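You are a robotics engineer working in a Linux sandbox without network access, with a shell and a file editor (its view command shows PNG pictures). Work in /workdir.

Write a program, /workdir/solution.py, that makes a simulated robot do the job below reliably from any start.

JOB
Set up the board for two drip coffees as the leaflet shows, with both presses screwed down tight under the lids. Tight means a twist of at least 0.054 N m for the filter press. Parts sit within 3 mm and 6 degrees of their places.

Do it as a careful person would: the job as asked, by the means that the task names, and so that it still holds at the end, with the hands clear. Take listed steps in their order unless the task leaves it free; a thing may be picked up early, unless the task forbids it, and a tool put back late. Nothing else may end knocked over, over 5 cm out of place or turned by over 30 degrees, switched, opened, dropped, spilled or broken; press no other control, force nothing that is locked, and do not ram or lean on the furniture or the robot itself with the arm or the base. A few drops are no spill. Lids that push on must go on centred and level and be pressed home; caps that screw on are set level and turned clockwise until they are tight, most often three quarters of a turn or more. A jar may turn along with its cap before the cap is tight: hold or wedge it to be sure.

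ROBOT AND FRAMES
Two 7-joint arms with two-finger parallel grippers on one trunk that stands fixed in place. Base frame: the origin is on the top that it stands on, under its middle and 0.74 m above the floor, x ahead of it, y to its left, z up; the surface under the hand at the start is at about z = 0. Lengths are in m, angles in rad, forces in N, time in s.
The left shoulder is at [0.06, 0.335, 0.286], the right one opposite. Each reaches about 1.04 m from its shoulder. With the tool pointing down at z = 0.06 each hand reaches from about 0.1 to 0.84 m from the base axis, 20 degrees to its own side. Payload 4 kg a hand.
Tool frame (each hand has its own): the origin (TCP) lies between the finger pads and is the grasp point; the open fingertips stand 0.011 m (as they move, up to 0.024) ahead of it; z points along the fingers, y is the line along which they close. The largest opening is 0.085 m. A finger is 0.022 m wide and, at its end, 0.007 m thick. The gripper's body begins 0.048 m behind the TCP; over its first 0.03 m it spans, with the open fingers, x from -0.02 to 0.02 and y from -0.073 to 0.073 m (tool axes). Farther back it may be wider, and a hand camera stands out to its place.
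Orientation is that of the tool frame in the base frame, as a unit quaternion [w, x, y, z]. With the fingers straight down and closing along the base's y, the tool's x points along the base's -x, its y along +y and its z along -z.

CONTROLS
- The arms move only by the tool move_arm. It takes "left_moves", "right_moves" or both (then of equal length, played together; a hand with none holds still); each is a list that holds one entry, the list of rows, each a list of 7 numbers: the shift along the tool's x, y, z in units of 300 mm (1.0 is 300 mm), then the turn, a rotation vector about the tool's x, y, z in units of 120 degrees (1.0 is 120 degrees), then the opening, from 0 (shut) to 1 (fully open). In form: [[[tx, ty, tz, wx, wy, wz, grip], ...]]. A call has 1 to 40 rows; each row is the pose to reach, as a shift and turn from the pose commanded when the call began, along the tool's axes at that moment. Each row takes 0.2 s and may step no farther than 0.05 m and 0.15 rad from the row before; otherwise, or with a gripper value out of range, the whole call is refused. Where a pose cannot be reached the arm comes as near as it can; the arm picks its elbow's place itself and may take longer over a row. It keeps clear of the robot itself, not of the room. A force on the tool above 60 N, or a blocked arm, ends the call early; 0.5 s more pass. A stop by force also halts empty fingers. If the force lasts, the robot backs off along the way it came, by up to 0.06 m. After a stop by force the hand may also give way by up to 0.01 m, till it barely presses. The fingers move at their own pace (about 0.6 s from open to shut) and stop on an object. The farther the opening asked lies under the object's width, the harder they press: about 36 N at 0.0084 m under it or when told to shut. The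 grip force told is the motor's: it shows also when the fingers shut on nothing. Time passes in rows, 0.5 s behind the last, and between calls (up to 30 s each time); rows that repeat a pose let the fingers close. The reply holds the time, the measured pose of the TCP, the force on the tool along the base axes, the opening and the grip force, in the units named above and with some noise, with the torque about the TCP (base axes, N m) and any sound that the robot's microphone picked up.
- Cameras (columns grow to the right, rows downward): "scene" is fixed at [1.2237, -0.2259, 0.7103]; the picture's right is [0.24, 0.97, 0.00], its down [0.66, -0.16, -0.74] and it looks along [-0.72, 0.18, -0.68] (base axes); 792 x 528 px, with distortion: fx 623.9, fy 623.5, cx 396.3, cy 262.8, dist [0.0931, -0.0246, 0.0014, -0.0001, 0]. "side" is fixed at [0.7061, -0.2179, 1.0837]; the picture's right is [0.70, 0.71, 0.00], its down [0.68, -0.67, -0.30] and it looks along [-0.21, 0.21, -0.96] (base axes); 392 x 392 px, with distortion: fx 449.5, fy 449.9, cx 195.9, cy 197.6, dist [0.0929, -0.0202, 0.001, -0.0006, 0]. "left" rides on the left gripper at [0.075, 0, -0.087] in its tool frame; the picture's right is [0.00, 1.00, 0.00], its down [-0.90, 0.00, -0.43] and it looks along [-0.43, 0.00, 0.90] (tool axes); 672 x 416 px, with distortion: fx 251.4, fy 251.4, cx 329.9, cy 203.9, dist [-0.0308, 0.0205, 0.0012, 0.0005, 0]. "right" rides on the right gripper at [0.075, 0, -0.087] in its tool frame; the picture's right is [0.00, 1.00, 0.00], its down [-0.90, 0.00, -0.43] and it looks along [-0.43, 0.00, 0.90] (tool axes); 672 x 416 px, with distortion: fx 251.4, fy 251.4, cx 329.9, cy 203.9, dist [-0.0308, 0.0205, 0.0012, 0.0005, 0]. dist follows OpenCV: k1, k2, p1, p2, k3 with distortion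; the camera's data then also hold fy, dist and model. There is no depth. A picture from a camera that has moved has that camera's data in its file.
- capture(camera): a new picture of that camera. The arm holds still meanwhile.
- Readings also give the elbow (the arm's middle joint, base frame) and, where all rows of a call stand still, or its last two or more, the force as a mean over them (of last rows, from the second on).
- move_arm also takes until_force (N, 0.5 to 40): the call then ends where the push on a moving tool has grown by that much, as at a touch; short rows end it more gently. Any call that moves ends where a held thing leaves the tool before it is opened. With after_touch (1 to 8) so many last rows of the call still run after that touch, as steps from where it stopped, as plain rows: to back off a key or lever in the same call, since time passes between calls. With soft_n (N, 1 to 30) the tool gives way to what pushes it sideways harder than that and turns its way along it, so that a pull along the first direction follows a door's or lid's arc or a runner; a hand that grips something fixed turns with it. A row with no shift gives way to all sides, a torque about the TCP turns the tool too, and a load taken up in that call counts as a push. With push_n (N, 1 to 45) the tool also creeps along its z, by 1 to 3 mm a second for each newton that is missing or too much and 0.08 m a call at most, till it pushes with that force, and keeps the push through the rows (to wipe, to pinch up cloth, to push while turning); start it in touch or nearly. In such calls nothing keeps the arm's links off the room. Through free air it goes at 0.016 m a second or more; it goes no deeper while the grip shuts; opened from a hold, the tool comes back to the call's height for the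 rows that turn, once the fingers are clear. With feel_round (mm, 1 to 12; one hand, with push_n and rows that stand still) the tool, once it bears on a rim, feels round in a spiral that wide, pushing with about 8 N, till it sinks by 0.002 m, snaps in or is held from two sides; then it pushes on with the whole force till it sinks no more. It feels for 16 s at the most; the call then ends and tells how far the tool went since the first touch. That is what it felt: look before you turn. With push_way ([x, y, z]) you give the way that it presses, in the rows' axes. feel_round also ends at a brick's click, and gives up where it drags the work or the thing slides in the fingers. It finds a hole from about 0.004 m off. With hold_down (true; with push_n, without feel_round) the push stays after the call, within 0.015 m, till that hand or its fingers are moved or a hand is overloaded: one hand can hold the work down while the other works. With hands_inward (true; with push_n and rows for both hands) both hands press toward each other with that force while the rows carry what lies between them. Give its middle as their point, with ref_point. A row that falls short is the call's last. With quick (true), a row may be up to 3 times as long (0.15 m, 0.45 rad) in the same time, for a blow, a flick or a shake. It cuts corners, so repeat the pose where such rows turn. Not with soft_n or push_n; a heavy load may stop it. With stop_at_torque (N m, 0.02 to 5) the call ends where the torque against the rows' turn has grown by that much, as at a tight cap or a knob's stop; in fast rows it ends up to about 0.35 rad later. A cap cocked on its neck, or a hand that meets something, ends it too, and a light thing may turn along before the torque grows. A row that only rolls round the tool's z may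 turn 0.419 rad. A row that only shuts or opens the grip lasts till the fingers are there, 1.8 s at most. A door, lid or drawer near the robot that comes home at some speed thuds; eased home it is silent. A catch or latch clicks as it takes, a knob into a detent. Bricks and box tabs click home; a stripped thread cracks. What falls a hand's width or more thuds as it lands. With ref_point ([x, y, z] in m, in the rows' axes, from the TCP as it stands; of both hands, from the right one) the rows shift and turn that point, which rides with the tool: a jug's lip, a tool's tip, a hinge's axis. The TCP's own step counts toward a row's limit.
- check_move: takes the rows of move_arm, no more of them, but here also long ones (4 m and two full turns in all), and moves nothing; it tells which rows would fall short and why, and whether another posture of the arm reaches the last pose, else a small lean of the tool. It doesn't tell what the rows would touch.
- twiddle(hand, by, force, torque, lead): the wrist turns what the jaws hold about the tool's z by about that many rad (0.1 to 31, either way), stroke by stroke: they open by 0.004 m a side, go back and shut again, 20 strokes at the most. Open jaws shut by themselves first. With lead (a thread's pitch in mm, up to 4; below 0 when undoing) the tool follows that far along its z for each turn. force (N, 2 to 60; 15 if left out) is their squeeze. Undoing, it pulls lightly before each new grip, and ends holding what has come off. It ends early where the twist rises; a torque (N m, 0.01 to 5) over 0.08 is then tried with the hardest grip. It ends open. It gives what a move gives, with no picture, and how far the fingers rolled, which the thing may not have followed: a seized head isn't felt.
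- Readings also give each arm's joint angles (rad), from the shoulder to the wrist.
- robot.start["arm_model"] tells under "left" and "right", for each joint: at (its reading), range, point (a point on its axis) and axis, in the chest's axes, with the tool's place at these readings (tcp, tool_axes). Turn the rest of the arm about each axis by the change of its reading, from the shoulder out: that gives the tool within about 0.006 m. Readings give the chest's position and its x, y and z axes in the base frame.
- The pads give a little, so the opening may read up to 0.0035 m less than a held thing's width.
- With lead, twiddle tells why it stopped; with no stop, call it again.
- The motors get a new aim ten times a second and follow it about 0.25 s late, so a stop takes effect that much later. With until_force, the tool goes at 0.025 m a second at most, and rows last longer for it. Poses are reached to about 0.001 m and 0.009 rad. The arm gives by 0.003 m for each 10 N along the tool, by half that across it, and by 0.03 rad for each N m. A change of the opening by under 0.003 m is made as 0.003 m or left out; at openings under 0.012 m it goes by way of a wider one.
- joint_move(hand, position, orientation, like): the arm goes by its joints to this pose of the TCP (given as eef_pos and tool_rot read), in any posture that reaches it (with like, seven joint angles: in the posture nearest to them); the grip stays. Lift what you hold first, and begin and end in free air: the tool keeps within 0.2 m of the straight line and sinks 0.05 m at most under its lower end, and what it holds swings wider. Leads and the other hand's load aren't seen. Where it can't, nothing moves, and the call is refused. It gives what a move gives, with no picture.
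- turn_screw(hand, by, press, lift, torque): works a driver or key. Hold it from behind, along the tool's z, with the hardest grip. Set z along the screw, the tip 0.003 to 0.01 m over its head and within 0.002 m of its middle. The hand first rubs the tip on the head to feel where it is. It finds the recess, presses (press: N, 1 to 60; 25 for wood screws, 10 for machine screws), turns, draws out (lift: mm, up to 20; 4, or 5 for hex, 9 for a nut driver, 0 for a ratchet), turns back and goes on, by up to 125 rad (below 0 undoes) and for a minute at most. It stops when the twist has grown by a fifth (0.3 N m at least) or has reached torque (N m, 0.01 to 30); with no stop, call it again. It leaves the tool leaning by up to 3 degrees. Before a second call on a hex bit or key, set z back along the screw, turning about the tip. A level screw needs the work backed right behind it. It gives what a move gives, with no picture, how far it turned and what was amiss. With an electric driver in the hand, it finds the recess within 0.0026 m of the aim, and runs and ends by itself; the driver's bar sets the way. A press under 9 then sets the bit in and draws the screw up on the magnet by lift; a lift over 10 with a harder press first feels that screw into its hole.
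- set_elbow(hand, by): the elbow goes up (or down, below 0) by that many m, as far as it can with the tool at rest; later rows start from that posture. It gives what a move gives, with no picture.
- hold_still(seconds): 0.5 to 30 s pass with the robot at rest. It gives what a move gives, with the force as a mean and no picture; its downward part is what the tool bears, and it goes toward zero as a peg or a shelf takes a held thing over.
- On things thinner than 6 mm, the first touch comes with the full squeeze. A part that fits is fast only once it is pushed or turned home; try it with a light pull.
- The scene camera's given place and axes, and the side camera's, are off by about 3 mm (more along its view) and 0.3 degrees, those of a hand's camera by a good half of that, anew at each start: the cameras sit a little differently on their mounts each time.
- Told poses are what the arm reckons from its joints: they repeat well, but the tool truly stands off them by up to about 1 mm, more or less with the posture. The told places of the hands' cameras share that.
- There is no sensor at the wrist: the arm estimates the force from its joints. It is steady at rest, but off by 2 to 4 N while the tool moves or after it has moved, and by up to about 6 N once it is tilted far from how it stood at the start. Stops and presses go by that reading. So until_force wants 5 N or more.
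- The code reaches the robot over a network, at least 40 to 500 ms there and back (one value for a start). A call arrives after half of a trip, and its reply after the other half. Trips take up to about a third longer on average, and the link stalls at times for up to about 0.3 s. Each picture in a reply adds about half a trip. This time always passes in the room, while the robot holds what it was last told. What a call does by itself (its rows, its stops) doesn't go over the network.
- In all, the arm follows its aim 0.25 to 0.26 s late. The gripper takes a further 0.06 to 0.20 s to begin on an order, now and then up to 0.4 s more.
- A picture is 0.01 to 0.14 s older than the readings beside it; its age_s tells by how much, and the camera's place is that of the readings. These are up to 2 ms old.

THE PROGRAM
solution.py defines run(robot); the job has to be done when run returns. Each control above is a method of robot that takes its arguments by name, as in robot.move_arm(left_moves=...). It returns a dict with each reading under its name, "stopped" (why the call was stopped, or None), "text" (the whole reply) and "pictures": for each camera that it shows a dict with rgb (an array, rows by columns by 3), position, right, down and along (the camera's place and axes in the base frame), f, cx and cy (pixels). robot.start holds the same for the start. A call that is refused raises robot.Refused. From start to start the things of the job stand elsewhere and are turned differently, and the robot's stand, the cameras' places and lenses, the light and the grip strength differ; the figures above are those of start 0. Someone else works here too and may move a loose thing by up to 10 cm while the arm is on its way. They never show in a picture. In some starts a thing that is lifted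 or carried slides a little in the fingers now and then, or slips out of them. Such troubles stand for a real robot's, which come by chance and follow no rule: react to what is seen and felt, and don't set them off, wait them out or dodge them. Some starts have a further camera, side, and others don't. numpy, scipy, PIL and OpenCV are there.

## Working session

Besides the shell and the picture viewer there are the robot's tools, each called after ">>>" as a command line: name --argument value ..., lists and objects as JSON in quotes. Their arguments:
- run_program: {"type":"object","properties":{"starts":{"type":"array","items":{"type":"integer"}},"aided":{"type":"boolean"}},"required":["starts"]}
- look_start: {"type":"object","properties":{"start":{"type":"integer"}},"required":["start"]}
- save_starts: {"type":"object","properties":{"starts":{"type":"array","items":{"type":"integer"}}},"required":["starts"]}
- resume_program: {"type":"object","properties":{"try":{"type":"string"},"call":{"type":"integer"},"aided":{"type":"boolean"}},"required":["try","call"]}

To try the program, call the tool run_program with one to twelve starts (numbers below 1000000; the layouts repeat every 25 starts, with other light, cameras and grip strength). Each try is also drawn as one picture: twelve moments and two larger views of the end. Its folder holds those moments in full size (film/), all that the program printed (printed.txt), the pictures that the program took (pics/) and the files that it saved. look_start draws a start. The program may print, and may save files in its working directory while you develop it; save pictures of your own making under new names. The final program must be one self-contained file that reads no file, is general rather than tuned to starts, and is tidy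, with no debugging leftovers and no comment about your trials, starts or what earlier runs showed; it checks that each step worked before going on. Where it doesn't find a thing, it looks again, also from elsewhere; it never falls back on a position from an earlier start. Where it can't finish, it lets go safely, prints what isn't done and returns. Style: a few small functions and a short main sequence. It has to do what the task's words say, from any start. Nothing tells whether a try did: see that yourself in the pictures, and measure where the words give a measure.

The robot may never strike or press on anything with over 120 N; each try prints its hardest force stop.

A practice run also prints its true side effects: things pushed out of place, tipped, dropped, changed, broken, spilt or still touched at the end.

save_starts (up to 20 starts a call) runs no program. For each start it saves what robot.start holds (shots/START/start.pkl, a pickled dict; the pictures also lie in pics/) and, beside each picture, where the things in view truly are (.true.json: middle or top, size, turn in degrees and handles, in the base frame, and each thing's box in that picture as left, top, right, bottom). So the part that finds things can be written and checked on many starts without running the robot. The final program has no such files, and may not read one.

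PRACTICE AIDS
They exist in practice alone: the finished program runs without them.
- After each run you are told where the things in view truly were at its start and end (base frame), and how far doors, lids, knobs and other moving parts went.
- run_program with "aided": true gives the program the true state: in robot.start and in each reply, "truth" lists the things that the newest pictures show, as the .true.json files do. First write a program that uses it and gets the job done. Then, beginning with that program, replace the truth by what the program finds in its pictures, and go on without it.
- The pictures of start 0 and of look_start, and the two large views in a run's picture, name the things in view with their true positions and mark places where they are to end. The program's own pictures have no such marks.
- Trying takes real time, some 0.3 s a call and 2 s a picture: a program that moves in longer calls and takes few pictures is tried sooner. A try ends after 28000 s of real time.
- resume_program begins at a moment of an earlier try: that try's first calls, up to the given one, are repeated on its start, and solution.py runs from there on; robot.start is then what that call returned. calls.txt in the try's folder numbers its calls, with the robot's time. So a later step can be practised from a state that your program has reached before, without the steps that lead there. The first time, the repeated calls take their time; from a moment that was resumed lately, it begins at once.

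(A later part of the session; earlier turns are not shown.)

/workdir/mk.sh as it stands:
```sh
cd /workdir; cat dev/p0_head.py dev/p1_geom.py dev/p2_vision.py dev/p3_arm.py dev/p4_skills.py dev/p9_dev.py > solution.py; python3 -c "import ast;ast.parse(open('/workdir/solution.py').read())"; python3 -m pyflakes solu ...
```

View /workdir/v/a.png

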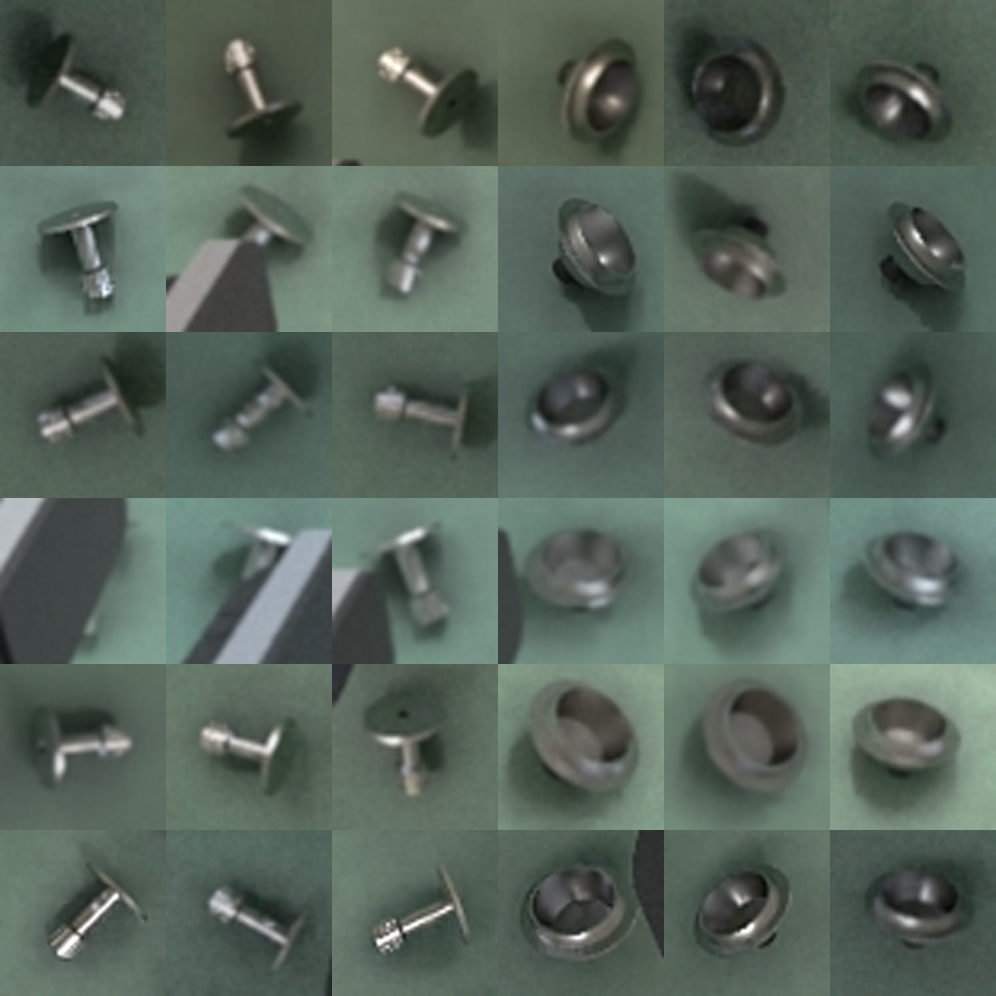

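```bash
cd /workdir && sh mk.sh && wc -l dev/p*.py solution.py && cat dev/p0_head.py dev/p1_geom.py dev/p2_vision.py
```

```text
    77 dev/p0_head.py
   137 dev/p1_geom.py
    37 dev/p2_truth.py
   202 dev/p2_vision.py
   245 dev/p3_arm.py
   409 dev/p4_skills.py
    35 dev/p9_dev.py
  1105 solution.py
  2247 total
"""Set up the board for two drip coffees: tin, glasses, plates, chambers, presses, lids.

A pose is [x, y, z, heading, tilt]: the fingers close level and across the heading, the
hand camera stands out along it, and the tool leans from the vertical towards it by tilt.
Lengths are in m and angles in rad.
"""
from collections import namedtuple
from contextlib import suppress
from dataclasses import dataclass, field
from functools import cached_property

import cv2
import numpy as np
from scipy.optimize import least_squares
from scipy.spatial.transform import Rotation

# width: between the pads; tips: lowest fingertip height over the part's foot; seat: height
# of its foot once assembled; match: least ring score from afar; shade: range of its top's log
# brightness against the table; rings: (radius, height) of the edges that show from above.
Kind = namedtuple("Kind", "radius height width tips seat match shade rings")
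KINDS = {
    "tin": Kind(0.024, 0.046, 0.048, 0.026, 0.012, 0.77, (-0.15, 2), [(0.024, 0.046)]),
    "glass": Kind(0.029, 0.072, 0.057, 0.046, 0.012, 0.66, (-0.3, 0.35), [(0.0274, 0.072)]),
    "plate": Kind(0.038, 0.018, 0.058, 0.009, 0.078, 0.63, (-0.4, 2), [(0.0382, 0.008), (0.0278, 0.0175)]),
    "chamber": Kind(0.037, 0.055, 0.051, 0.035, 0.086, 0.75, (-4, -0.55), [(0.0243, 0.055)]),
    "press": Kind(0.022, 0.045, 0.016, 0.035, 0.1075, 0.56, (-0.3, 2), [(0.0222, 0.002), (0.007, 0.045)]),
    "lid": Kind(0.028, 0.033, 0.015, 0.023, 0.136, 0.6, (-1.2, 0.05), [(0.0282, 0.007), (0.007, 0.033)]),
}
STEPS = [("tin", 0)] + [(name, slot) for name in list(KINDS)[1:] for slot in (-1, 1)]
BOARD = np.array([0.135, 0.05, 0.02])      # half length, half width, top
PITCH = 0.085                              # from recess to recess
RECESS = [(0.0253, 0)]                     # its edge, as a ring
LEAFLET = np.array([0.21, 0.097, 0.265])   # half length, half depth, top
SLOPE = np.radians(60)                     # of the leaflet's sheet
HANDLE_AXIS, HANDLE_TOP = 0.041, 0.047     # over the chamber's foot
KNOB_TOP = 0.149                           # of a press that is screwed down
THREAD = 8 * np.pi                         # turn of a press from its first bite to its stop
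LEAD = 0.001                               # its way down in one full turn

SHOULDERS = {"left": np.array([0.06, 0.33, 0.286]), "right": np.array([0.06, -0.33, 0.286])}
UPPER_ARM, FOREARM, HAND = 0.4208, 0.3143, 0.3095
SPAN = (0.255, 0.728)                      # from shoulder to wrist
JOINT_LIMITS = np.array([(-2.8, -0.18, 0.28, -2, -1.95, -2.1), (2.8, 2.0, 2.5, 2, 1.95, 2.1)])
STIFFNESS = 2000                           # N/m along the tool
FULL_OPENING = 0.085
LENS, SIGHT = np.array([0.075, 0, -0.087]), np.array([-0.43, 0, 0.9])   # hand camera, tool frame
HOVER = 0.09
ASIDE = 0.06                               # the hand draws back so far to look straight down
RIM_GRIP = 0.1675                          # TCP height on a press's knob, fingertips over the rim
TILTS = np.radians([0, 10, 20, 30, 38, 45, 51, 57, -10, -20, -30])
UP = np.array([0, 0, 1.0, 0, 0])
TURN = np.array([0, 0, 0, 1.0, 0])
# The robot's post, pole and arm columns as upright cylinders: x, y, z, radius, half height.
TRUNK = ([(0, 0, 0, 0.055, 0.09), (0.045, 0, 0, 0.035, 0.09), (-0.06, 0, 0, 0.04, 0.09)]
         + [(0.018 - 0.23 * z, 0, z, 0.024, 0.03) for z in np.arange(0.11, 0.8, 0.06)]
         + [(x, y, 0, 0.06, 0.36) for x, y, _ in SHOULDERS.values()])
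Sighting = namedtuple("Sighting", "name foot weight eye")


class Trouble(Exception):
    """A step did not work out."""


@dataclass(eq=False)
class Part:
    name: str
    foot: np.ndarray
    yaw: float = 0.0
    slot: int = None                       # the recess it is assembled in, if any
    turned: float = 0.0                    # how far a press has been screwed in
    tight: bool = False

    @property
    def kind(self):
        return KINDS[self.name]


# ---------------------------------------------------------------- geometry

def wrap(angle, period=2 * np.pi):
    return (angle + period / 2) % period - period / 2


def direction(angle):
    return np.stack([np.cos(angle), np.sin(angle), np.zeros_like(angle)], -1)


def on_table(place, points):
    """Points given in the frame [x, y, yaw] of a thing on the table, in the base frame."""
    place, points = np.asarray(place, float)[..., None, :], np.asarray(points, float)
    along, across = direction(place[..., 2]), direction(place[..., 2] + np.pi / 2)
    return place * [1, 1, 0] + points[:, :1] * along + points[:, 1:2] * across + points * [0, 0, 1]


def tool_axes(poses):
    """The tool's x, y and z as the columns of a matrix for each pose."""
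    ahead, tilt, up = direction(poses[..., 3]), poses[..., 4:5], UP[:3]
    x, z = ahead * np.cos(tilt) + up * np.sin(tilt), ahead * np.sin(tilt) - up * np.cos(tilt)
    return np.stack([x, np.cross(z, x), z], -1)


def backed_off(poses, by):
    out = np.array(poses, float)
    out[..., :3] -= by * tool_axes(out)[..., 2]
    return out


def finger_lead(opening):
    """How far the fingertips stand ahead of the TCP."""
    return np.sqrt(0.057 ** 2 - ((opening - 0.0118) / 2) ** 2) - 0.0327


def to_polar(side, poses):
    """Azimuth, radius and height of the wrist from the shoulder, relative heading, tilt."""
    x, y, z = np.moveaxis(backed_off(poses, HAND)[..., :3] - SHOULDERS[side], -1, 0)
    azimuth = np.arctan2(y, x)
    return np.stack([azimuth, np.hypot(x, y), z, wrap(poses[..., 3] - azimuth), poses[..., 4]], -1)


def from_polar(side, polar):
    azimuth, radius, z, turn, tilt = np.moveaxis(np.asarray(polar, float), -1, 0)
    x, y, shoulder_z = SHOULDERS[side]
    wrist = [x + radius * np.cos(azimuth), y + radius * np.sin(azimuth), shoulder_z + z]
    return backed_off(np.stack(wrist + [azimuth + turn, tilt], -1), -HAND)


def within_span(polar):
    """Polar poses with the radius cut to what the arm spans without leaning backwards."""
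    polar = np.array(polar)
    z = polar[:, 2]
    near, far, upright = np.sqrt(np.maximum(
        [(SPAN[0] + 0.001) ** 2 - z ** 2, (SPAN[1] - 0.001) ** 2 - z ** 2, FOREARM ** 2 - (z - 0.415) ** 2], 0))
    polar[:, 1] = np.clip(polar[:, 1], np.maximum(near, upright - 0.07), far)
    return polar


def detours(ends):
    """Ways between two polar poses, as the height to rise to and poses to pass; plain ones first."""
    for radius in (None, 0.4, 0.3, 0.2):
        for height in (0.18, 0.24, 0.3, 0.36, 0.42):
            level = height + HAND - SHOULDERS["left"][2]
            yield height, [(azimuth, radius, level, turn, 0) for azimuth, _, _, turn, _ in ends if radius]
    for swerve in np.random.default_rng(0).normal(size=(60, 2, 5)) * [0.3, 0.1, 0.07, 0.4, 0.2]:
        yield 0.14, ends + swerve + UP * 0.15


def posture(side, poses):
    """Joint angles for poses, with the elbow up: the third joint stays at zero and is left out."""
    azimuth, radius, z = to_polar(side, poses)[:, :3].T
    cosine = (radius ** 2 + z ** 2 - UPPER_ARM ** 2 - FOREARM ** 2) / (2 * UPPER_ARM * FOREARM)
    elbow = np.arccos(np.clip(cosine, -1, 1))
    shoulder = np.arctan2(radius, z) - np.arctan2(FOREARM * np.sin(elbow), UPPER_ARM + FOREARM * np.cos(elbow))
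    forearm = Rotation.from_euler("ZY", np.c_[azimuth, shoulder + elbow])
    wrist = (forearm.inv() * Rotation.from_matrix(tool_axes(poses) * [-1, -1, 1])).as_euler("ZYZ")
    flipped = abs(wrist[:, 0]) > np.pi / 2
    wrist[flipped] = wrap(wrist[flipped] * [1, -1, 1] + [np.pi, 0, np.pi])
    return np.c_[azimuth, shoulder, elbow, wrist]


def limbs(side, joints):
    """Elbow, wrist, TCP and the tool's axes for joint angles."""
    upper_arm = Rotation.from_euler("ZY", joints[:, :2])
    forearm = upper_arm * Rotation.from_euler("Y", joints[:, 2:3])
    axes = (forearm * Rotation.from_euler("ZYZ", joints[:, 3:])).as_matrix() * [-1, -1, 1]
    elbow = SHOULDERS[side] + upper_arm.apply([0, 0, UPPER_ARM])
    wrist = elbow + forearm.apply([0, 0, FOREARM])
    return elbow, wrist, wrist + HAND * axes[:, :, 2], axes


def hand_balls(opening):
    """Balls (x, y, z, radius) in the tool frame that cover fingers, links, body and camera."""
    tip, pad, link = finger_lead(opening), opening / 2 + 0.006, 0.042 + 0.27 * opening
    balls = [(x, s * pad, tip - z, 0.008)
             for s in (-1, 1) for x in (-0.005, 0.005) for z in (0.008, 0.022)]
    balls += [(0, s * (pad + 0.004), tip - 0.04, 0.016) for s in (-1, 1)]
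    balls += [(0, s * (link - 0.005), z, 0.021) for s in (-1, 1) for z in (-0.05, -0.075)]
    balls += [(0, 0, -0.075, 0.03), (0.07, 0, -0.1, 0.026), (-0.035, 0, -0.1, 0.028)]
    balls += [(0.055, y, -0.15, 0.028) for y in (-0.028, 0.028)]
    balls += [(0, 0, z, 0.05) for z in np.linspace(-0.125, -HAND, 4)]
    return np.array(balls)


def arm_balls(side, joints, balls):
    """Centres and radii in the base frame of the hand's balls, followed by the arm's."""
    elbow, wrist, tcp, axes = limbs(side, joints)
    hand = tcp[:, None] + balls[:, :3] @ axes.transpose(0, 2, 1)
    links = [SHOULDERS[side] + t * (elbow - SHOULDERS[side]) for t in (0.55, 0.7, 0.85, 1)]
    links += [elbow + t * (wrist - elbow) for t in (0.25, 0.5, 0.75)]
    return np.hstack([hand, np.stack(links, 1)]), np.r_[balls[:, 3], [0.05] * len(links)]


def faces(place, normals, offsets):
    """The planes of a convex block that stands at [x, y, yaw], as rows of normal and offset."""
    normals = on_table([0, 0, place[2]], normals)
    return np.c_[normals, offsets + normals[:, :2] @ place[:2]]


def grasp_poses(part, foot, headings, tilt, tips):
    """Poses that hold a part standing at foot, with the lowest finger corner at tips."""
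    poses = np.stack(np.broadcast_arrays(*foot, headings, tilt), -1).astype(float)
    axes = tool_axes(poses)
    corner = 0.011 * np.clip(poses[..., 4:5] / 0.8, -1, 1)
    poses[..., :3] += corner * axes[..., 0] - finger_lead(part.kind.width) * axes[..., 2]
    poses[..., 2] += tips + (0.011 - abs(corner[..., 0])) * abs(np.sin(poses[..., 4]))
    return poses


def tip_height(part, headings):
    """A chamber is held above its handles unless they point along the fingers' gap."""
    if part.name != "chamber":
        return np.full(np.shape(headings), part.kind.tips)
    return np.where(abs(wrap(headings - part.yaw, np.pi)) < 0.45, part.kind.tips, HANDLE_TOP)


# ---------------------------------------------------------------- seeing

class View:
    """A picture as log brightness and redness, with its camera moved by a known error."""

    def __init__(self, picture, mount=np.zeros(6)):
        self.picture = picture
        axes = np.array([picture["right"], picture["down"], picture["along"]]).T
        self.position = picture["position"] + axes @ mount[:3]
        self.axes = axes @ Rotation.from_rotvec(mount[3:]).as_matrix()

    @cached_property
    def image(self):
        red, green, blue = cv2.split(np.log(np.float32(self.picture["rgb"]) + 12))
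        return cv2.merge([(red + green + blue) / 3, red - green])

    def pixels(self, points):
        x, y, z = np.moveaxis((points - self.position) @ self.axes, -1, 0)
        x, y = x / np.maximum(z, 1e-3), y / np.maximum(z, 1e-3)
        camera, r = self.picture, np.minimum(x * x + y * y, 2.6)
        k1, k2, p1, p2, k3 = camera.get("dist", np.zeros(5))
        scale = 1 + r * (k1 + r * (k2 + r * k3)) + 2 * np.clip(p1 * y + p2 * x, -0.1, 0.1)
        return np.stack([camera["cx"] + camera["f"] * (x * scale + p2 * r),
                         camera["cy"] + camera.get("fy", camera["f"]) * (y * scale + p1 * r)], -1)

    def plan(self, points):
        """The picture at a grid of points; NaN where it doesn't show them."""
        return cv2.remap(self.image, np.float32(self.pixels(points)), None, cv2.INTER_LINEAR,
                         borderValue=(np.nan, np.nan))


def grid(centre, reach, step):
    """A level square of points; x grows with the column and y with the row."""
    marks = step * np.arange(-round(reach / step), round(reach / step) + 1)
    return np.stack(np.broadcast_arrays(marks, marks[:, None], 0), -1) + centre


def frame(left, right, low, high, gap):
    """Pairs of points along a rectangle's sides: those within it, then those around it."""
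    pairs = []
    for inset in (gap, -gap):
        pairs.append([(x, y) for x in np.linspace(left, right, 7)[1:-1] for y in (low + inset, high - inset)]
                     + [(x, y) for y in np.linspace(low, high, 5)[1:-1] for x in (left + inset, right - inset)])
    return np.array(pairs)


def board_outline(gap):
    x, y, z = BOARD
    return np.insert(frame(-x, x, -y, y, gap), 2, z, axis=2)


def leaflet_outline(gap):
    """The pale sheet against the room, and against the dark plan view printed on it."""
    sheet = np.hstack([frame(-LEAFLET[0], LEAFLET[0], 0, 0.3, min(gap, 0.012)),
                       frame(0.01, 0.193, 0.013, 0.079, min(gap, 0.007))[::-1]])
    sheet[1, :16] = frame(-LEAFLET[0], LEAFLET[0], 0, 0.3, gap)[1]
    return sheet @ [(1, 0, 0), (0, np.cos(SLOPE), np.sin(SLOPE))] + [0, -LEAFLET[1], 0.003]


def search(views, outline, channels):
    """The place [x, y, yaw] where an outline stands out most in brightness and redness."""
    places = np.mgrid[0:1:0.025, -0.6:0.6:0.025, -np.pi:np.pi:np.pi / 12].reshape(3, -1).T
    steps = np.mgrid[-1:2, -1:2, -5:6:5].reshape(3, -1).T
    for gap in 0.03 * 0.7 ** np.arange(7):
        points = np.float32(on_table(places, outline(gap).reshape(-1, 3)))
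        score = 0
        for view in views:
            seen = np.vstack([view.plan(part) for part in np.array_split(points, 4)]) @ channels
            score += np.nan_to_num(np.clip(np.subtract(*np.hsplit(seen, 2)), -1, 1)).mean(1)
        best = places[np.argsort(-score)[:600]]
        places = np.unique((best[:, None] + steps * gap / 3).reshape(-1, 3), axis=0)
    return best[0]


def find_leaflet(views):
    return search(views, leaflet_outline, np.float32([2.5, 2.5]))


def find_board(views):
    return search(views, board_outline, np.float32([0, 1.6]))


def ring_map(view, rings, centre, reach, step):
    """For a thing at each point of a grid: how well edges run along its rings, up to 1."""
    maps = []
    for radius, height in rings:
        margin, point = round(radius / step) + 4, centre + [0, 0, height]
        pixel = max(step, np.linalg.norm(point - view.position) / view.picture["f"])
        plan = view.plan(grid(point, (round(reach / step) + margin) * step, step)) * np.float32([1, 2])
        plan = cv2.GaussianBlur(plan, (0, 0), 0.6 * pixel / step)
        down, right = (np.nan_to_num(np.gradient(plan, axis=axis)) * (pixel / step) for axis in (0, 1))
        edges = ((right + 1j * down) ** 2).sum(-1) / ((right ** 2 + down ** 2).sum(-1) + 0.03 ** 2)
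        spokes = grid(0, margin * step, step) @ [1, 1j, 0]
        band = np.exp(-0.5 * ((abs(spokes) - radius) / (0.9 * pixel)) ** 2)
        kernel = band * np.exp(2j * np.angle(spokes)) / band.sum()
        pair = (np.float32(np.dstack([a.real, a.imag])) for a in (edges, kernel))
        maps.append(cv2.matchTemplate(*pair, cv2.TM_CCORR))
    return np.average(maps, 0, np.sqrt(rings)[:, 0])


def centred(view, ring, foot):
    """The place near foot about which the picture of a ring is most alike all the way round."""
    radii = ring[0] + np.linspace(-0.0018, 0.0018, 13)
    spokes = radii[:, None, None] * direction(np.linspace(0, 2 * np.pi, 90, endpoint=False)) + [0, 0, ring[1]]
    for reach in (0.0024, 0.0005):
        feet = grid(foot, reach, reach / 5).reshape(-1, 3)
        plans = view.plan(feet[:, None] + spokes.reshape(-1, 3)).reshape(len(feet), len(radii), -1, 2)
        slopes = np.nan_to_num(np.tanh((plans[:, 2:] - plans[:, :-2]) * [5, 10]))
        foot = feet[(slopes.mean(2) ** 2).sum((1, 2)).argmax()]
    return foot


def locate(view, rings, guess, reach):
    """The foot of the thing with these rings within reach of the guess; None if it isn't there."""
    scores = ring_map(view, rings, guess, reach, 0.001)
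    LAST.append(scores.max())
    if scores.max() > 0.5:
        return centred(view, rings[0], grid(guess, reach, 0.001).reshape(-1, 3)[scores.argmax()])
LAST=[]


def handle_yaw(view, foot):
    """The direction in which a chamber's two dark handles stand out from it."""
    yaws = np.arange(0, np.pi, 0.005)
    spokes = direction(yaws[:, None, None] + [[0], [np.pi]])
    axis = foot + spokes * np.linspace(0.029, 0.036, 8)[:, None] + [0, 0, HANDLE_AXIS]
    across = np.cross(spokes, axis - view.position)
    across /= np.linalg.norm(across, axis=-1, keepdims=True)
    outer, inner = (np.array([view.plan((axis + side * across).reshape(len(yaws), -1, 3))[..., 0]
                              for side in (-offset, offset)]) for offset in (0.005, 0.003))
    edges = np.nan_to_num(np.tanh(2 * (outer - inner))).reshape(2, len(yaws), 2, -1).mean(-1)
    return yaws[(edges.min(0) + edges.mean(0)).sum(-1).argmax()]


def sight(view, part, reach):
    """Note where the part stands in the view."""
    foot = locate(view, part.kind.rings, part.foot, reach)
    if foot is None:
        raise Trouble(f"a {part.name} is not where it was")
    part.foot = foot
    if part.name == "chamber":
        part.yaw = handle_yaw(view, foot)


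def sight_seat(view, table, slot):
    """The middle of what takes the next part in a slot: the recess, or the rim on top."""
    if rim := table.rim(slot):
        sight(view, rim, 0.02)
        return rim.foot * [1, 1, 0]
    seen = locate(view, RECESS, table.recess(slot) + [0, 0, BOARD[2]], 0.02)
    if seen is None:
        raise Trouble("the board is not where it was")
    return seen * [1, 1, 0]


def sightings(view):
    """All that looks like a loose part in one view, by its rings and the colour of its top."""
    centre = view.position - view.axes[:, 2] * view.position[2] / view.axes[2, 2]
    points = grid(centre, 0.4, 0.002)
    for name, kind in KINDS.items():
        scores = ring_map(view, kind.rings, centre, 0.4, 0.002)
        peaks = (scores > kind.match) & (scores == cv2.dilate(scores, np.ones((15, 15))))
        radius, height = kind.rings[-1]
        for foot, score in zip(points[peaks], scores[peaks]):
            top, around = (np.nanmedian(view.plan(grid(foot + [0, 0, z], reach, reach / 5)), (0, 1))
                           for reach, z in ((0.55 * radius, height), (0.08, 0)))
            shade, redness = top - around
            if kind.shade[0] < shade < kind.shade[1] and redness < (0.12 if name == "glass" else 0.42):
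                yield Sighting(name, foot, score - kind.match + 0.1, view.position)


def add_parts(table, seen):
    """Give the table the parts that it lacks, first those that most sightings agree on."""
    while seen := [s for s in seen if table.lacks(s.name) and table.could_show(s)]:
        groups = [[o for o in seen if o.name == s.name and np.linalg.norm(o.foot - s.foot) < 0.01] for s in seen]
        best = max(groups, key=lambda group: sum(s.weight for s in group))
        table.parts.append(Part(best[0].name, np.mean([s.foot for s in best], 0) * [1, 1, 0]))
        table.parts[-1].support=sum(s.weight for s in best)


def fit_mount(pictures, board):
    """The hand camera's error and the board's place that explain the recesses in the pictures."""
    recesses = np.array([(slot * PITCH, 0, BOARD[2]) for slot in (-1, 0, 1)])

    def misses(values, marks):
        pixels = [View(picture, values[:6]).pixels(on_table(values[6:], recess[None])) - pixel
                  for picture, recess, pixel in marks]
        return np.r_[np.ravel(pixels) / 0.4, values[:6] / [0.002, 0.002, 0.004, 0.003, 0.003, 0.003]]

    values = np.r_[np.zeros(6), board]
    for reach in (0.02, 0.004, 0.003):
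        marks = [(view.picture, recess, view.pixels(seen))
                 for view in (View(picture, values[:6]) for picture in pictures)
                 for recess, guess in zip(recesses, on_table(values[6:], recesses))
                 if (seen := locate(view, RECESS, guess, reach)) is not None]
        if len(marks) < 10:
            raise Trouble("the board's recesses are not in sight")
        values = least_squares(misses, values, args=(marks,), loss="soft_l1", x_scale=0.001).x
    print("marks", len(marks), np.abs(misses(values, marks)).mean().round(2), (values[:6] * 1000).round(1))
    return values[:6], values[6:]
```

```bash
cd /workdir && cat dev/p3_arm.py
```

```text
# ---------------------------------------------------------------- the table and the arms

@dataclass
class Table:
    """Where things stand, as last seen. Board and leaflet are placed by [x, y, yaw]."""
    leaflet: np.ndarray
    board: np.ndarray
    free_points: list
    parts: list = field(default_factory=list)

    def recess(self, slot):
        return on_table(self.board, [(slot * PITCH, 0, 0)])[0]

    def stack(self, slot):
        return sorted((p for p in self.parts if p.slot == slot), key=lambda p: p.kind.seat)

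    def rim(self, slot):
        """The topmost part in a slot, but for a press, which sits inside its chamber."""
        return next((p for p in self.stack(slot)[::-1] if p.name != "press"), None)

    def top(self, slot):
        rim = self.rim(slot)
        return rim.foot[2] + rim.kind.height if rim else BOARD[2]

    def loose(self, name=None):
        return [p for p in self.parts if p.slot is None and name in (None, p.name)]

    def lacks(self, name):
        return sum(p.name == name for p in self.parts) < sum(step[0] == name for step in STEPS)

    def could_show(self, sighting):
        """Whether a part has room there, and nothing known lies in the line of sight."""
        top = sighting.foot + [0, 0, KINDS[sighting.name].rings[0][1]]
        sight_line = top + np.linspace(-top[2], 0.4, 60)[:, None] * (sighting.eye - top) / (sighting.eye - top)[2]
        back_wall = self.walls()[2]
        return (self.gap(sighting.foot, 0.015) > 0 and self.gap(sight_line, 0).min() > -0.005
                and back_wall[:3] @ sighting.foot < back_wall[3])

    def move_board(self, place):
        """Note a new place for the board and all on it; its ends keep their nearest sense."""
        turn = wrap(place[2] - self.board[2], np.pi)
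        self.board = np.r_[place[:2], self.board[2] + turn]
        for part in self.parts:
            if part.slot is not None:
                part.foot[:2], part.yaw = self.recess(part.slot)[:2], part.yaw + turn

    def blocks(self):
        """The board and the wedge of the leaflet, each as its planes."""
        sides = [(1, 0, 0), (-1, 0, 0), (0, 1, 0)]
        slope = (0, -np.sin(SLOPE), np.cos(SLOPE))
        reach = [*LEAFLET[[0, 0, 1, 2]], LEAFLET[1] * np.sin(SLOPE) + 0.002]
        return [faces(self.board, sides + [(0, -1, 0), (0, 0, 1)], BOARD[[0, 0, 1, 1, 2]]),
                faces(self.leaflet, sides + [(0, 0, 1), slope], reach)]

    def walls(self):
        """Where walls may be: behind the leaflet, and past the outermost things at both ends."""
        along = (np.array(self.free_points) - self.leaflet * [1, 1, 0]) @ direction(self.leaflet[2])
        ends = [max(along.max(), LEAFLET[0]) + 0.125, max(-along.min(), LEAFLET[0]) + 0.125]
        return faces(self.leaflet, [(1, 0, 0), (-1, 0, 0), (0, 1, 0)], ends + [0.13])

    def gap(self, centres, radii, more=(), skip=None):
        """The gap between each ball and the nearest thing, but for parts that stand at skip."""
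        parts = [p for p in self.parts if skip is None or np.hypot(*(p.foot - skip)[:2]) > 0.02]
        posts = np.array(TRUNK + list(more) + [(*p.foot, p.kind.radius, p.kind.height) for p in parts])
        x, y, z = np.moveaxis(centres[..., None, :] - posts[:, :3], -1, 0)
        gap = np.maximum(np.hypot(x, y) - posts[:, 3], abs(z) - posts[:, 4]).min(-1)
        for planes in self.blocks():
            gap = np.minimum(gap, (centres @ planes[:, :3].T - planes[:, 3]).max(-1))
        return gap - radii


class Arm:
    """One arm: its moves, its grip and its camera. The other arm rests while it works."""

    def __init__(self, robot, side, table):
        self.robot, self.side, self.table = robot, side, table
        self.reply = robot.start
        self.aim = self.pose()             # the pose last commanded, which rows start from
        self.opening = FULL_OPENING
        self.other = self.rest_pose = self.load = None
        self.resting = False
        self.load_offset = np.zeros(3)     # the held part's foot in the tool frame
        self.load_tilt = 0.0               # the tool's tilt at which that part is upright
        self.mount = np.zeros(6)           # the camera's error: shift and turn in its own axes

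    def reading(self, name):
        return np.array(self.reply[f"{self.side}_{name}"])

    def pose(self):
        axes = Rotation.from_quat(np.roll(self.reading("tool_rot"), -1)).as_matrix()
        heading = np.arctan2(axes[0, 1], -axes[1, 1])
        return np.r_[self.reading("eef_pos"), heading, np.arctan2(axes[:, 2] @ direction(heading), -axes[2, 2])]

    def azimuth(self, point):
        x, y = np.moveaxis(np.asarray(point)[..., :2] - SHOULDERS[self.side][:2], -1, 0)
        return np.arctan2(y, x)

    def rows(self, poses):
        axes = tool_axes(self.aim)
        turns = Rotation.from_matrix(axes.T @ tool_axes(poses)).as_rotvec() / np.radians(120)
        grip = np.full(len(poses), self.opening / FULL_OPENING)
        return {f"{self.side}_moves": [np.c_[(poses[:, :3] - self.aim[:3]) @ axes / 0.3, turns, grip].tolist()]}

    def move(self, path, step=0.045, **options):
        """Take the tool straight through one pose or several. Tell whether it got to the end."""
        self.resting = False
        path = np.vstack([self.aim, path])
        path[:, 3] = np.unwrap(path[:, 3])
        change = np.diff(path, axis=0)
        turns = np.linalg.norm(change[:, 3:], axis=1)
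        length = np.r_[0, np.maximum(np.linalg.norm(change[:, :3], axis=1) / step, turns / 0.125).cumsum()]
        marks = np.linspace(0, length[-1], int(length[-1]) + 2)[1:]
        poses = np.stack([np.interp(marks, length, column) for column in path.T], 1)
        for part in np.array_split(poses, -(-len(poses) // (40 if turns.sum() < 2.9 else 22))):
            self.reply = self.robot.move_arm(**self.rows(part), **options)
            if "commanded pose is now the measured one" in self.reply["text"]:
                self.aim = self.pose()
                return False
            if self.reply["stopped"]:
                line = np.linspace(self.aim, part[-1], 1000)
                miss = line - self.pose()
                self.aim = line[(np.linalg.norm(miss[:, :3], axis=1) + 0.02 * abs(wrap(miss[:, 3]))).argmin()]
                return False
            self.aim = part[-1]
        return True

    def go(self, path, **options):
        if not self.move(path, **options):
            raise Trouble(f"the {self.side} arm was stopped on its way")

    def swing(self, joints):
        """Go to a posture by the joints, which keeps the elbow up."""
        _, _, (tcp,), (axes,) = limbs(self.side, joints[None])
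        mirror = np.sign(SHOULDERS[self.side][1])
        like = np.insert(joints * [-mirror, 1, 1, mirror, 1, mirror], 2, 0)
        orientation = np.roll(Rotation.from_matrix(axes).as_quat(), 1)
        self.reply = self.robot.joint_move(hand=self.side, position=tcp.tolist(),
                                           orientation=orientation.tolist(), like=like.tolist())
        self.aim, self.resting = self.pose(), False
        if self.reply["stopped"]:
            raise Trouble(f"the {self.side} arm was stopped on its way")

    def grip(self, opening):
        self.opening = opening
        self.reply = self.robot.move_arm(**self.rows(self.aim[None]))

    def holds(self, part):
        return abs(self.reading("gripper_width") - part.kind.width) < 0.003

    def balls(self):
        if self.load is None:
            return hand_balls(self.opening)
        kind = self.load.kind
        middle = self.load_offset + tool_axes(np.r_[0, 0, 0, 0, self.load_tilt])[2] * kind.height / 2
        return np.vstack([hand_balls(kind.width), [*middle, np.hypot(kind.radius, kind.height / 2)]])

    def room(self, joints, balls, skip=None):
        """The least gap around hand and arm in each posture; negative where it can't be taken."""
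        other = []
        if self.other.rest_pose is not None:
            other_joints = posture(self.other.side, self.other.rest_pose[None])
            (centres,), radii = arm_balls(self.other.side, other_joints, hand_balls(FULL_OPENING)[-8:])
            other = np.c_[centres, radii + 0.02, radii + 0.02]
        able = ((joints > JOINT_LIMITS[0]) & (joints < JOINT_LIMITS[1])).all(1)
        room = np.full(len(joints), -1.0)
        if able.any():
            centres, radii = arm_balls(self.side, joints[able], balls)
            walls = self.table.walls()
            to_walls = (walls[:, 3] - centres[:, :len(balls)] @ walls[:, :3].T).min(-1) - balls[:, 3]
            room[able] = np.c_[self.table.gap(centres, radii, other, skip), to_walls].min(1)
        return room

    def rank(self, ways, costs, balls, skip=None):
        """Those ways (a few poses each) that are free, with their costs, the best first."""
        room = self.room(posture(self.side, ways.reshape(-1, 5)), balls, skip).reshape(len(ways), -1).min(1)
        costs = costs + 60 * np.maximum(0.02 - room, 0)
        return [(costs[i], ways[i]) for i in np.argsort(costs) if room[i] > 0.004]

    def route(self, goal):
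        """Up, round the shoulder and down, as low and as straight as leaves room."""
        ends, balls = np.array([self.aim, goal]), self.balls()
        polar = to_polar(self.side, ends)
        enough = min(0.03, self.room(posture(self.side, ends), balls).min() - 0.003)
        best, best_room = None, min(0.008, enough)
        for height, between in detours(polar):
            tops = polar + np.maximum(height - ends[:, 2:3], 0) * UP
            up, down = (from_polar(self.side, within_span(np.linspace(*leg, 10)))
                        for leg in zip(polar, tops))
            vias = posture(self.side, from_polar(self.side, within_span([tops[0], *between, tops[1]])))
            sweep = np.linspace(vias[:-1], vias[1:], 30).reshape(-1, 6)
            room = self.room(np.vstack([posture(self.side, np.vstack([up, down])), sweep]), balls).min()
            if room > best_room:
                best, best_room = (up, vias, down[::-1]), room
            if room >= enough:
                break
        return best

    def follow(self, up, vias, down):
        if np.ptp(up, axis=0).max() > 0.004:
            self.go(up)
        for first, last in zip(vias, vias[1:]):
            for joints in np.linspace(first, last, int(np.linalg.norm((last - first)[:5]) / 1.1) + 2)[1:]:
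                self.swing(joints)
        self.aim = down[0]
        if np.ptp(down, axis=0).max() > 0:
            self.go(down)

    def hop(self, goal):
        """Go straight to a pose nearby, if the way is free. Tell whether it was."""
        line = np.linspace(self.aim, goal + TURN * (self.aim[3] + wrap(goal[3] - self.aim[3]) - goal[3]), 16)
        if np.linalg.norm((goal - self.aim)[:3]) > 0.1 or self.room(posture(self.side, line), self.balls()).min() < 0.008:
            return False
        self.go(goal)
        return True

    def travel(self, ranked):
        """Go to the first pose of the best way that can be followed, and return that way."""
        if self.other.rest_pose is not None:
            self.other.rest()
        for _, way in ranked[:12]:
            try:
                if not self.hop(way[0]):
                    if not (route := self.route(way[0])):
                        continue
                    self.follow(*route)
                if not self.robot.check_move(**self.rows(way)).get(f"{self.side} hand would fall short"):
                    return way
            except self.robot.Refused as refusal:
                print("REFUSED", refusal)
        raise Trouble(f"the {self.side} arm finds no way")

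    def unfold(self):
        """Turn the camera outwards, so that the wrist can roll either way, and go to rest."""
        position = self.pose()[:3] * [1, 1, 0] + [0, 0, 0.36]
        self.swing(posture(self.side, np.r_[position, self.azimuth(position), 0][None])[0])
        self.rest()

    def rest(self):
        """Wait high up, clear of the table and of the other arm."""
        if not self.resting:
            poses = from_polar(self.side, [(a, 0.27, 0.58, 0, np.pi / 2) for a in np.linspace(-0.9, 0.9, 13)])
            self.rest_pose = self.travel(self.rank(poses[:, None], abs(wrap(poses[:, 3])), self.balls()))[0]
            self.resting = True
```

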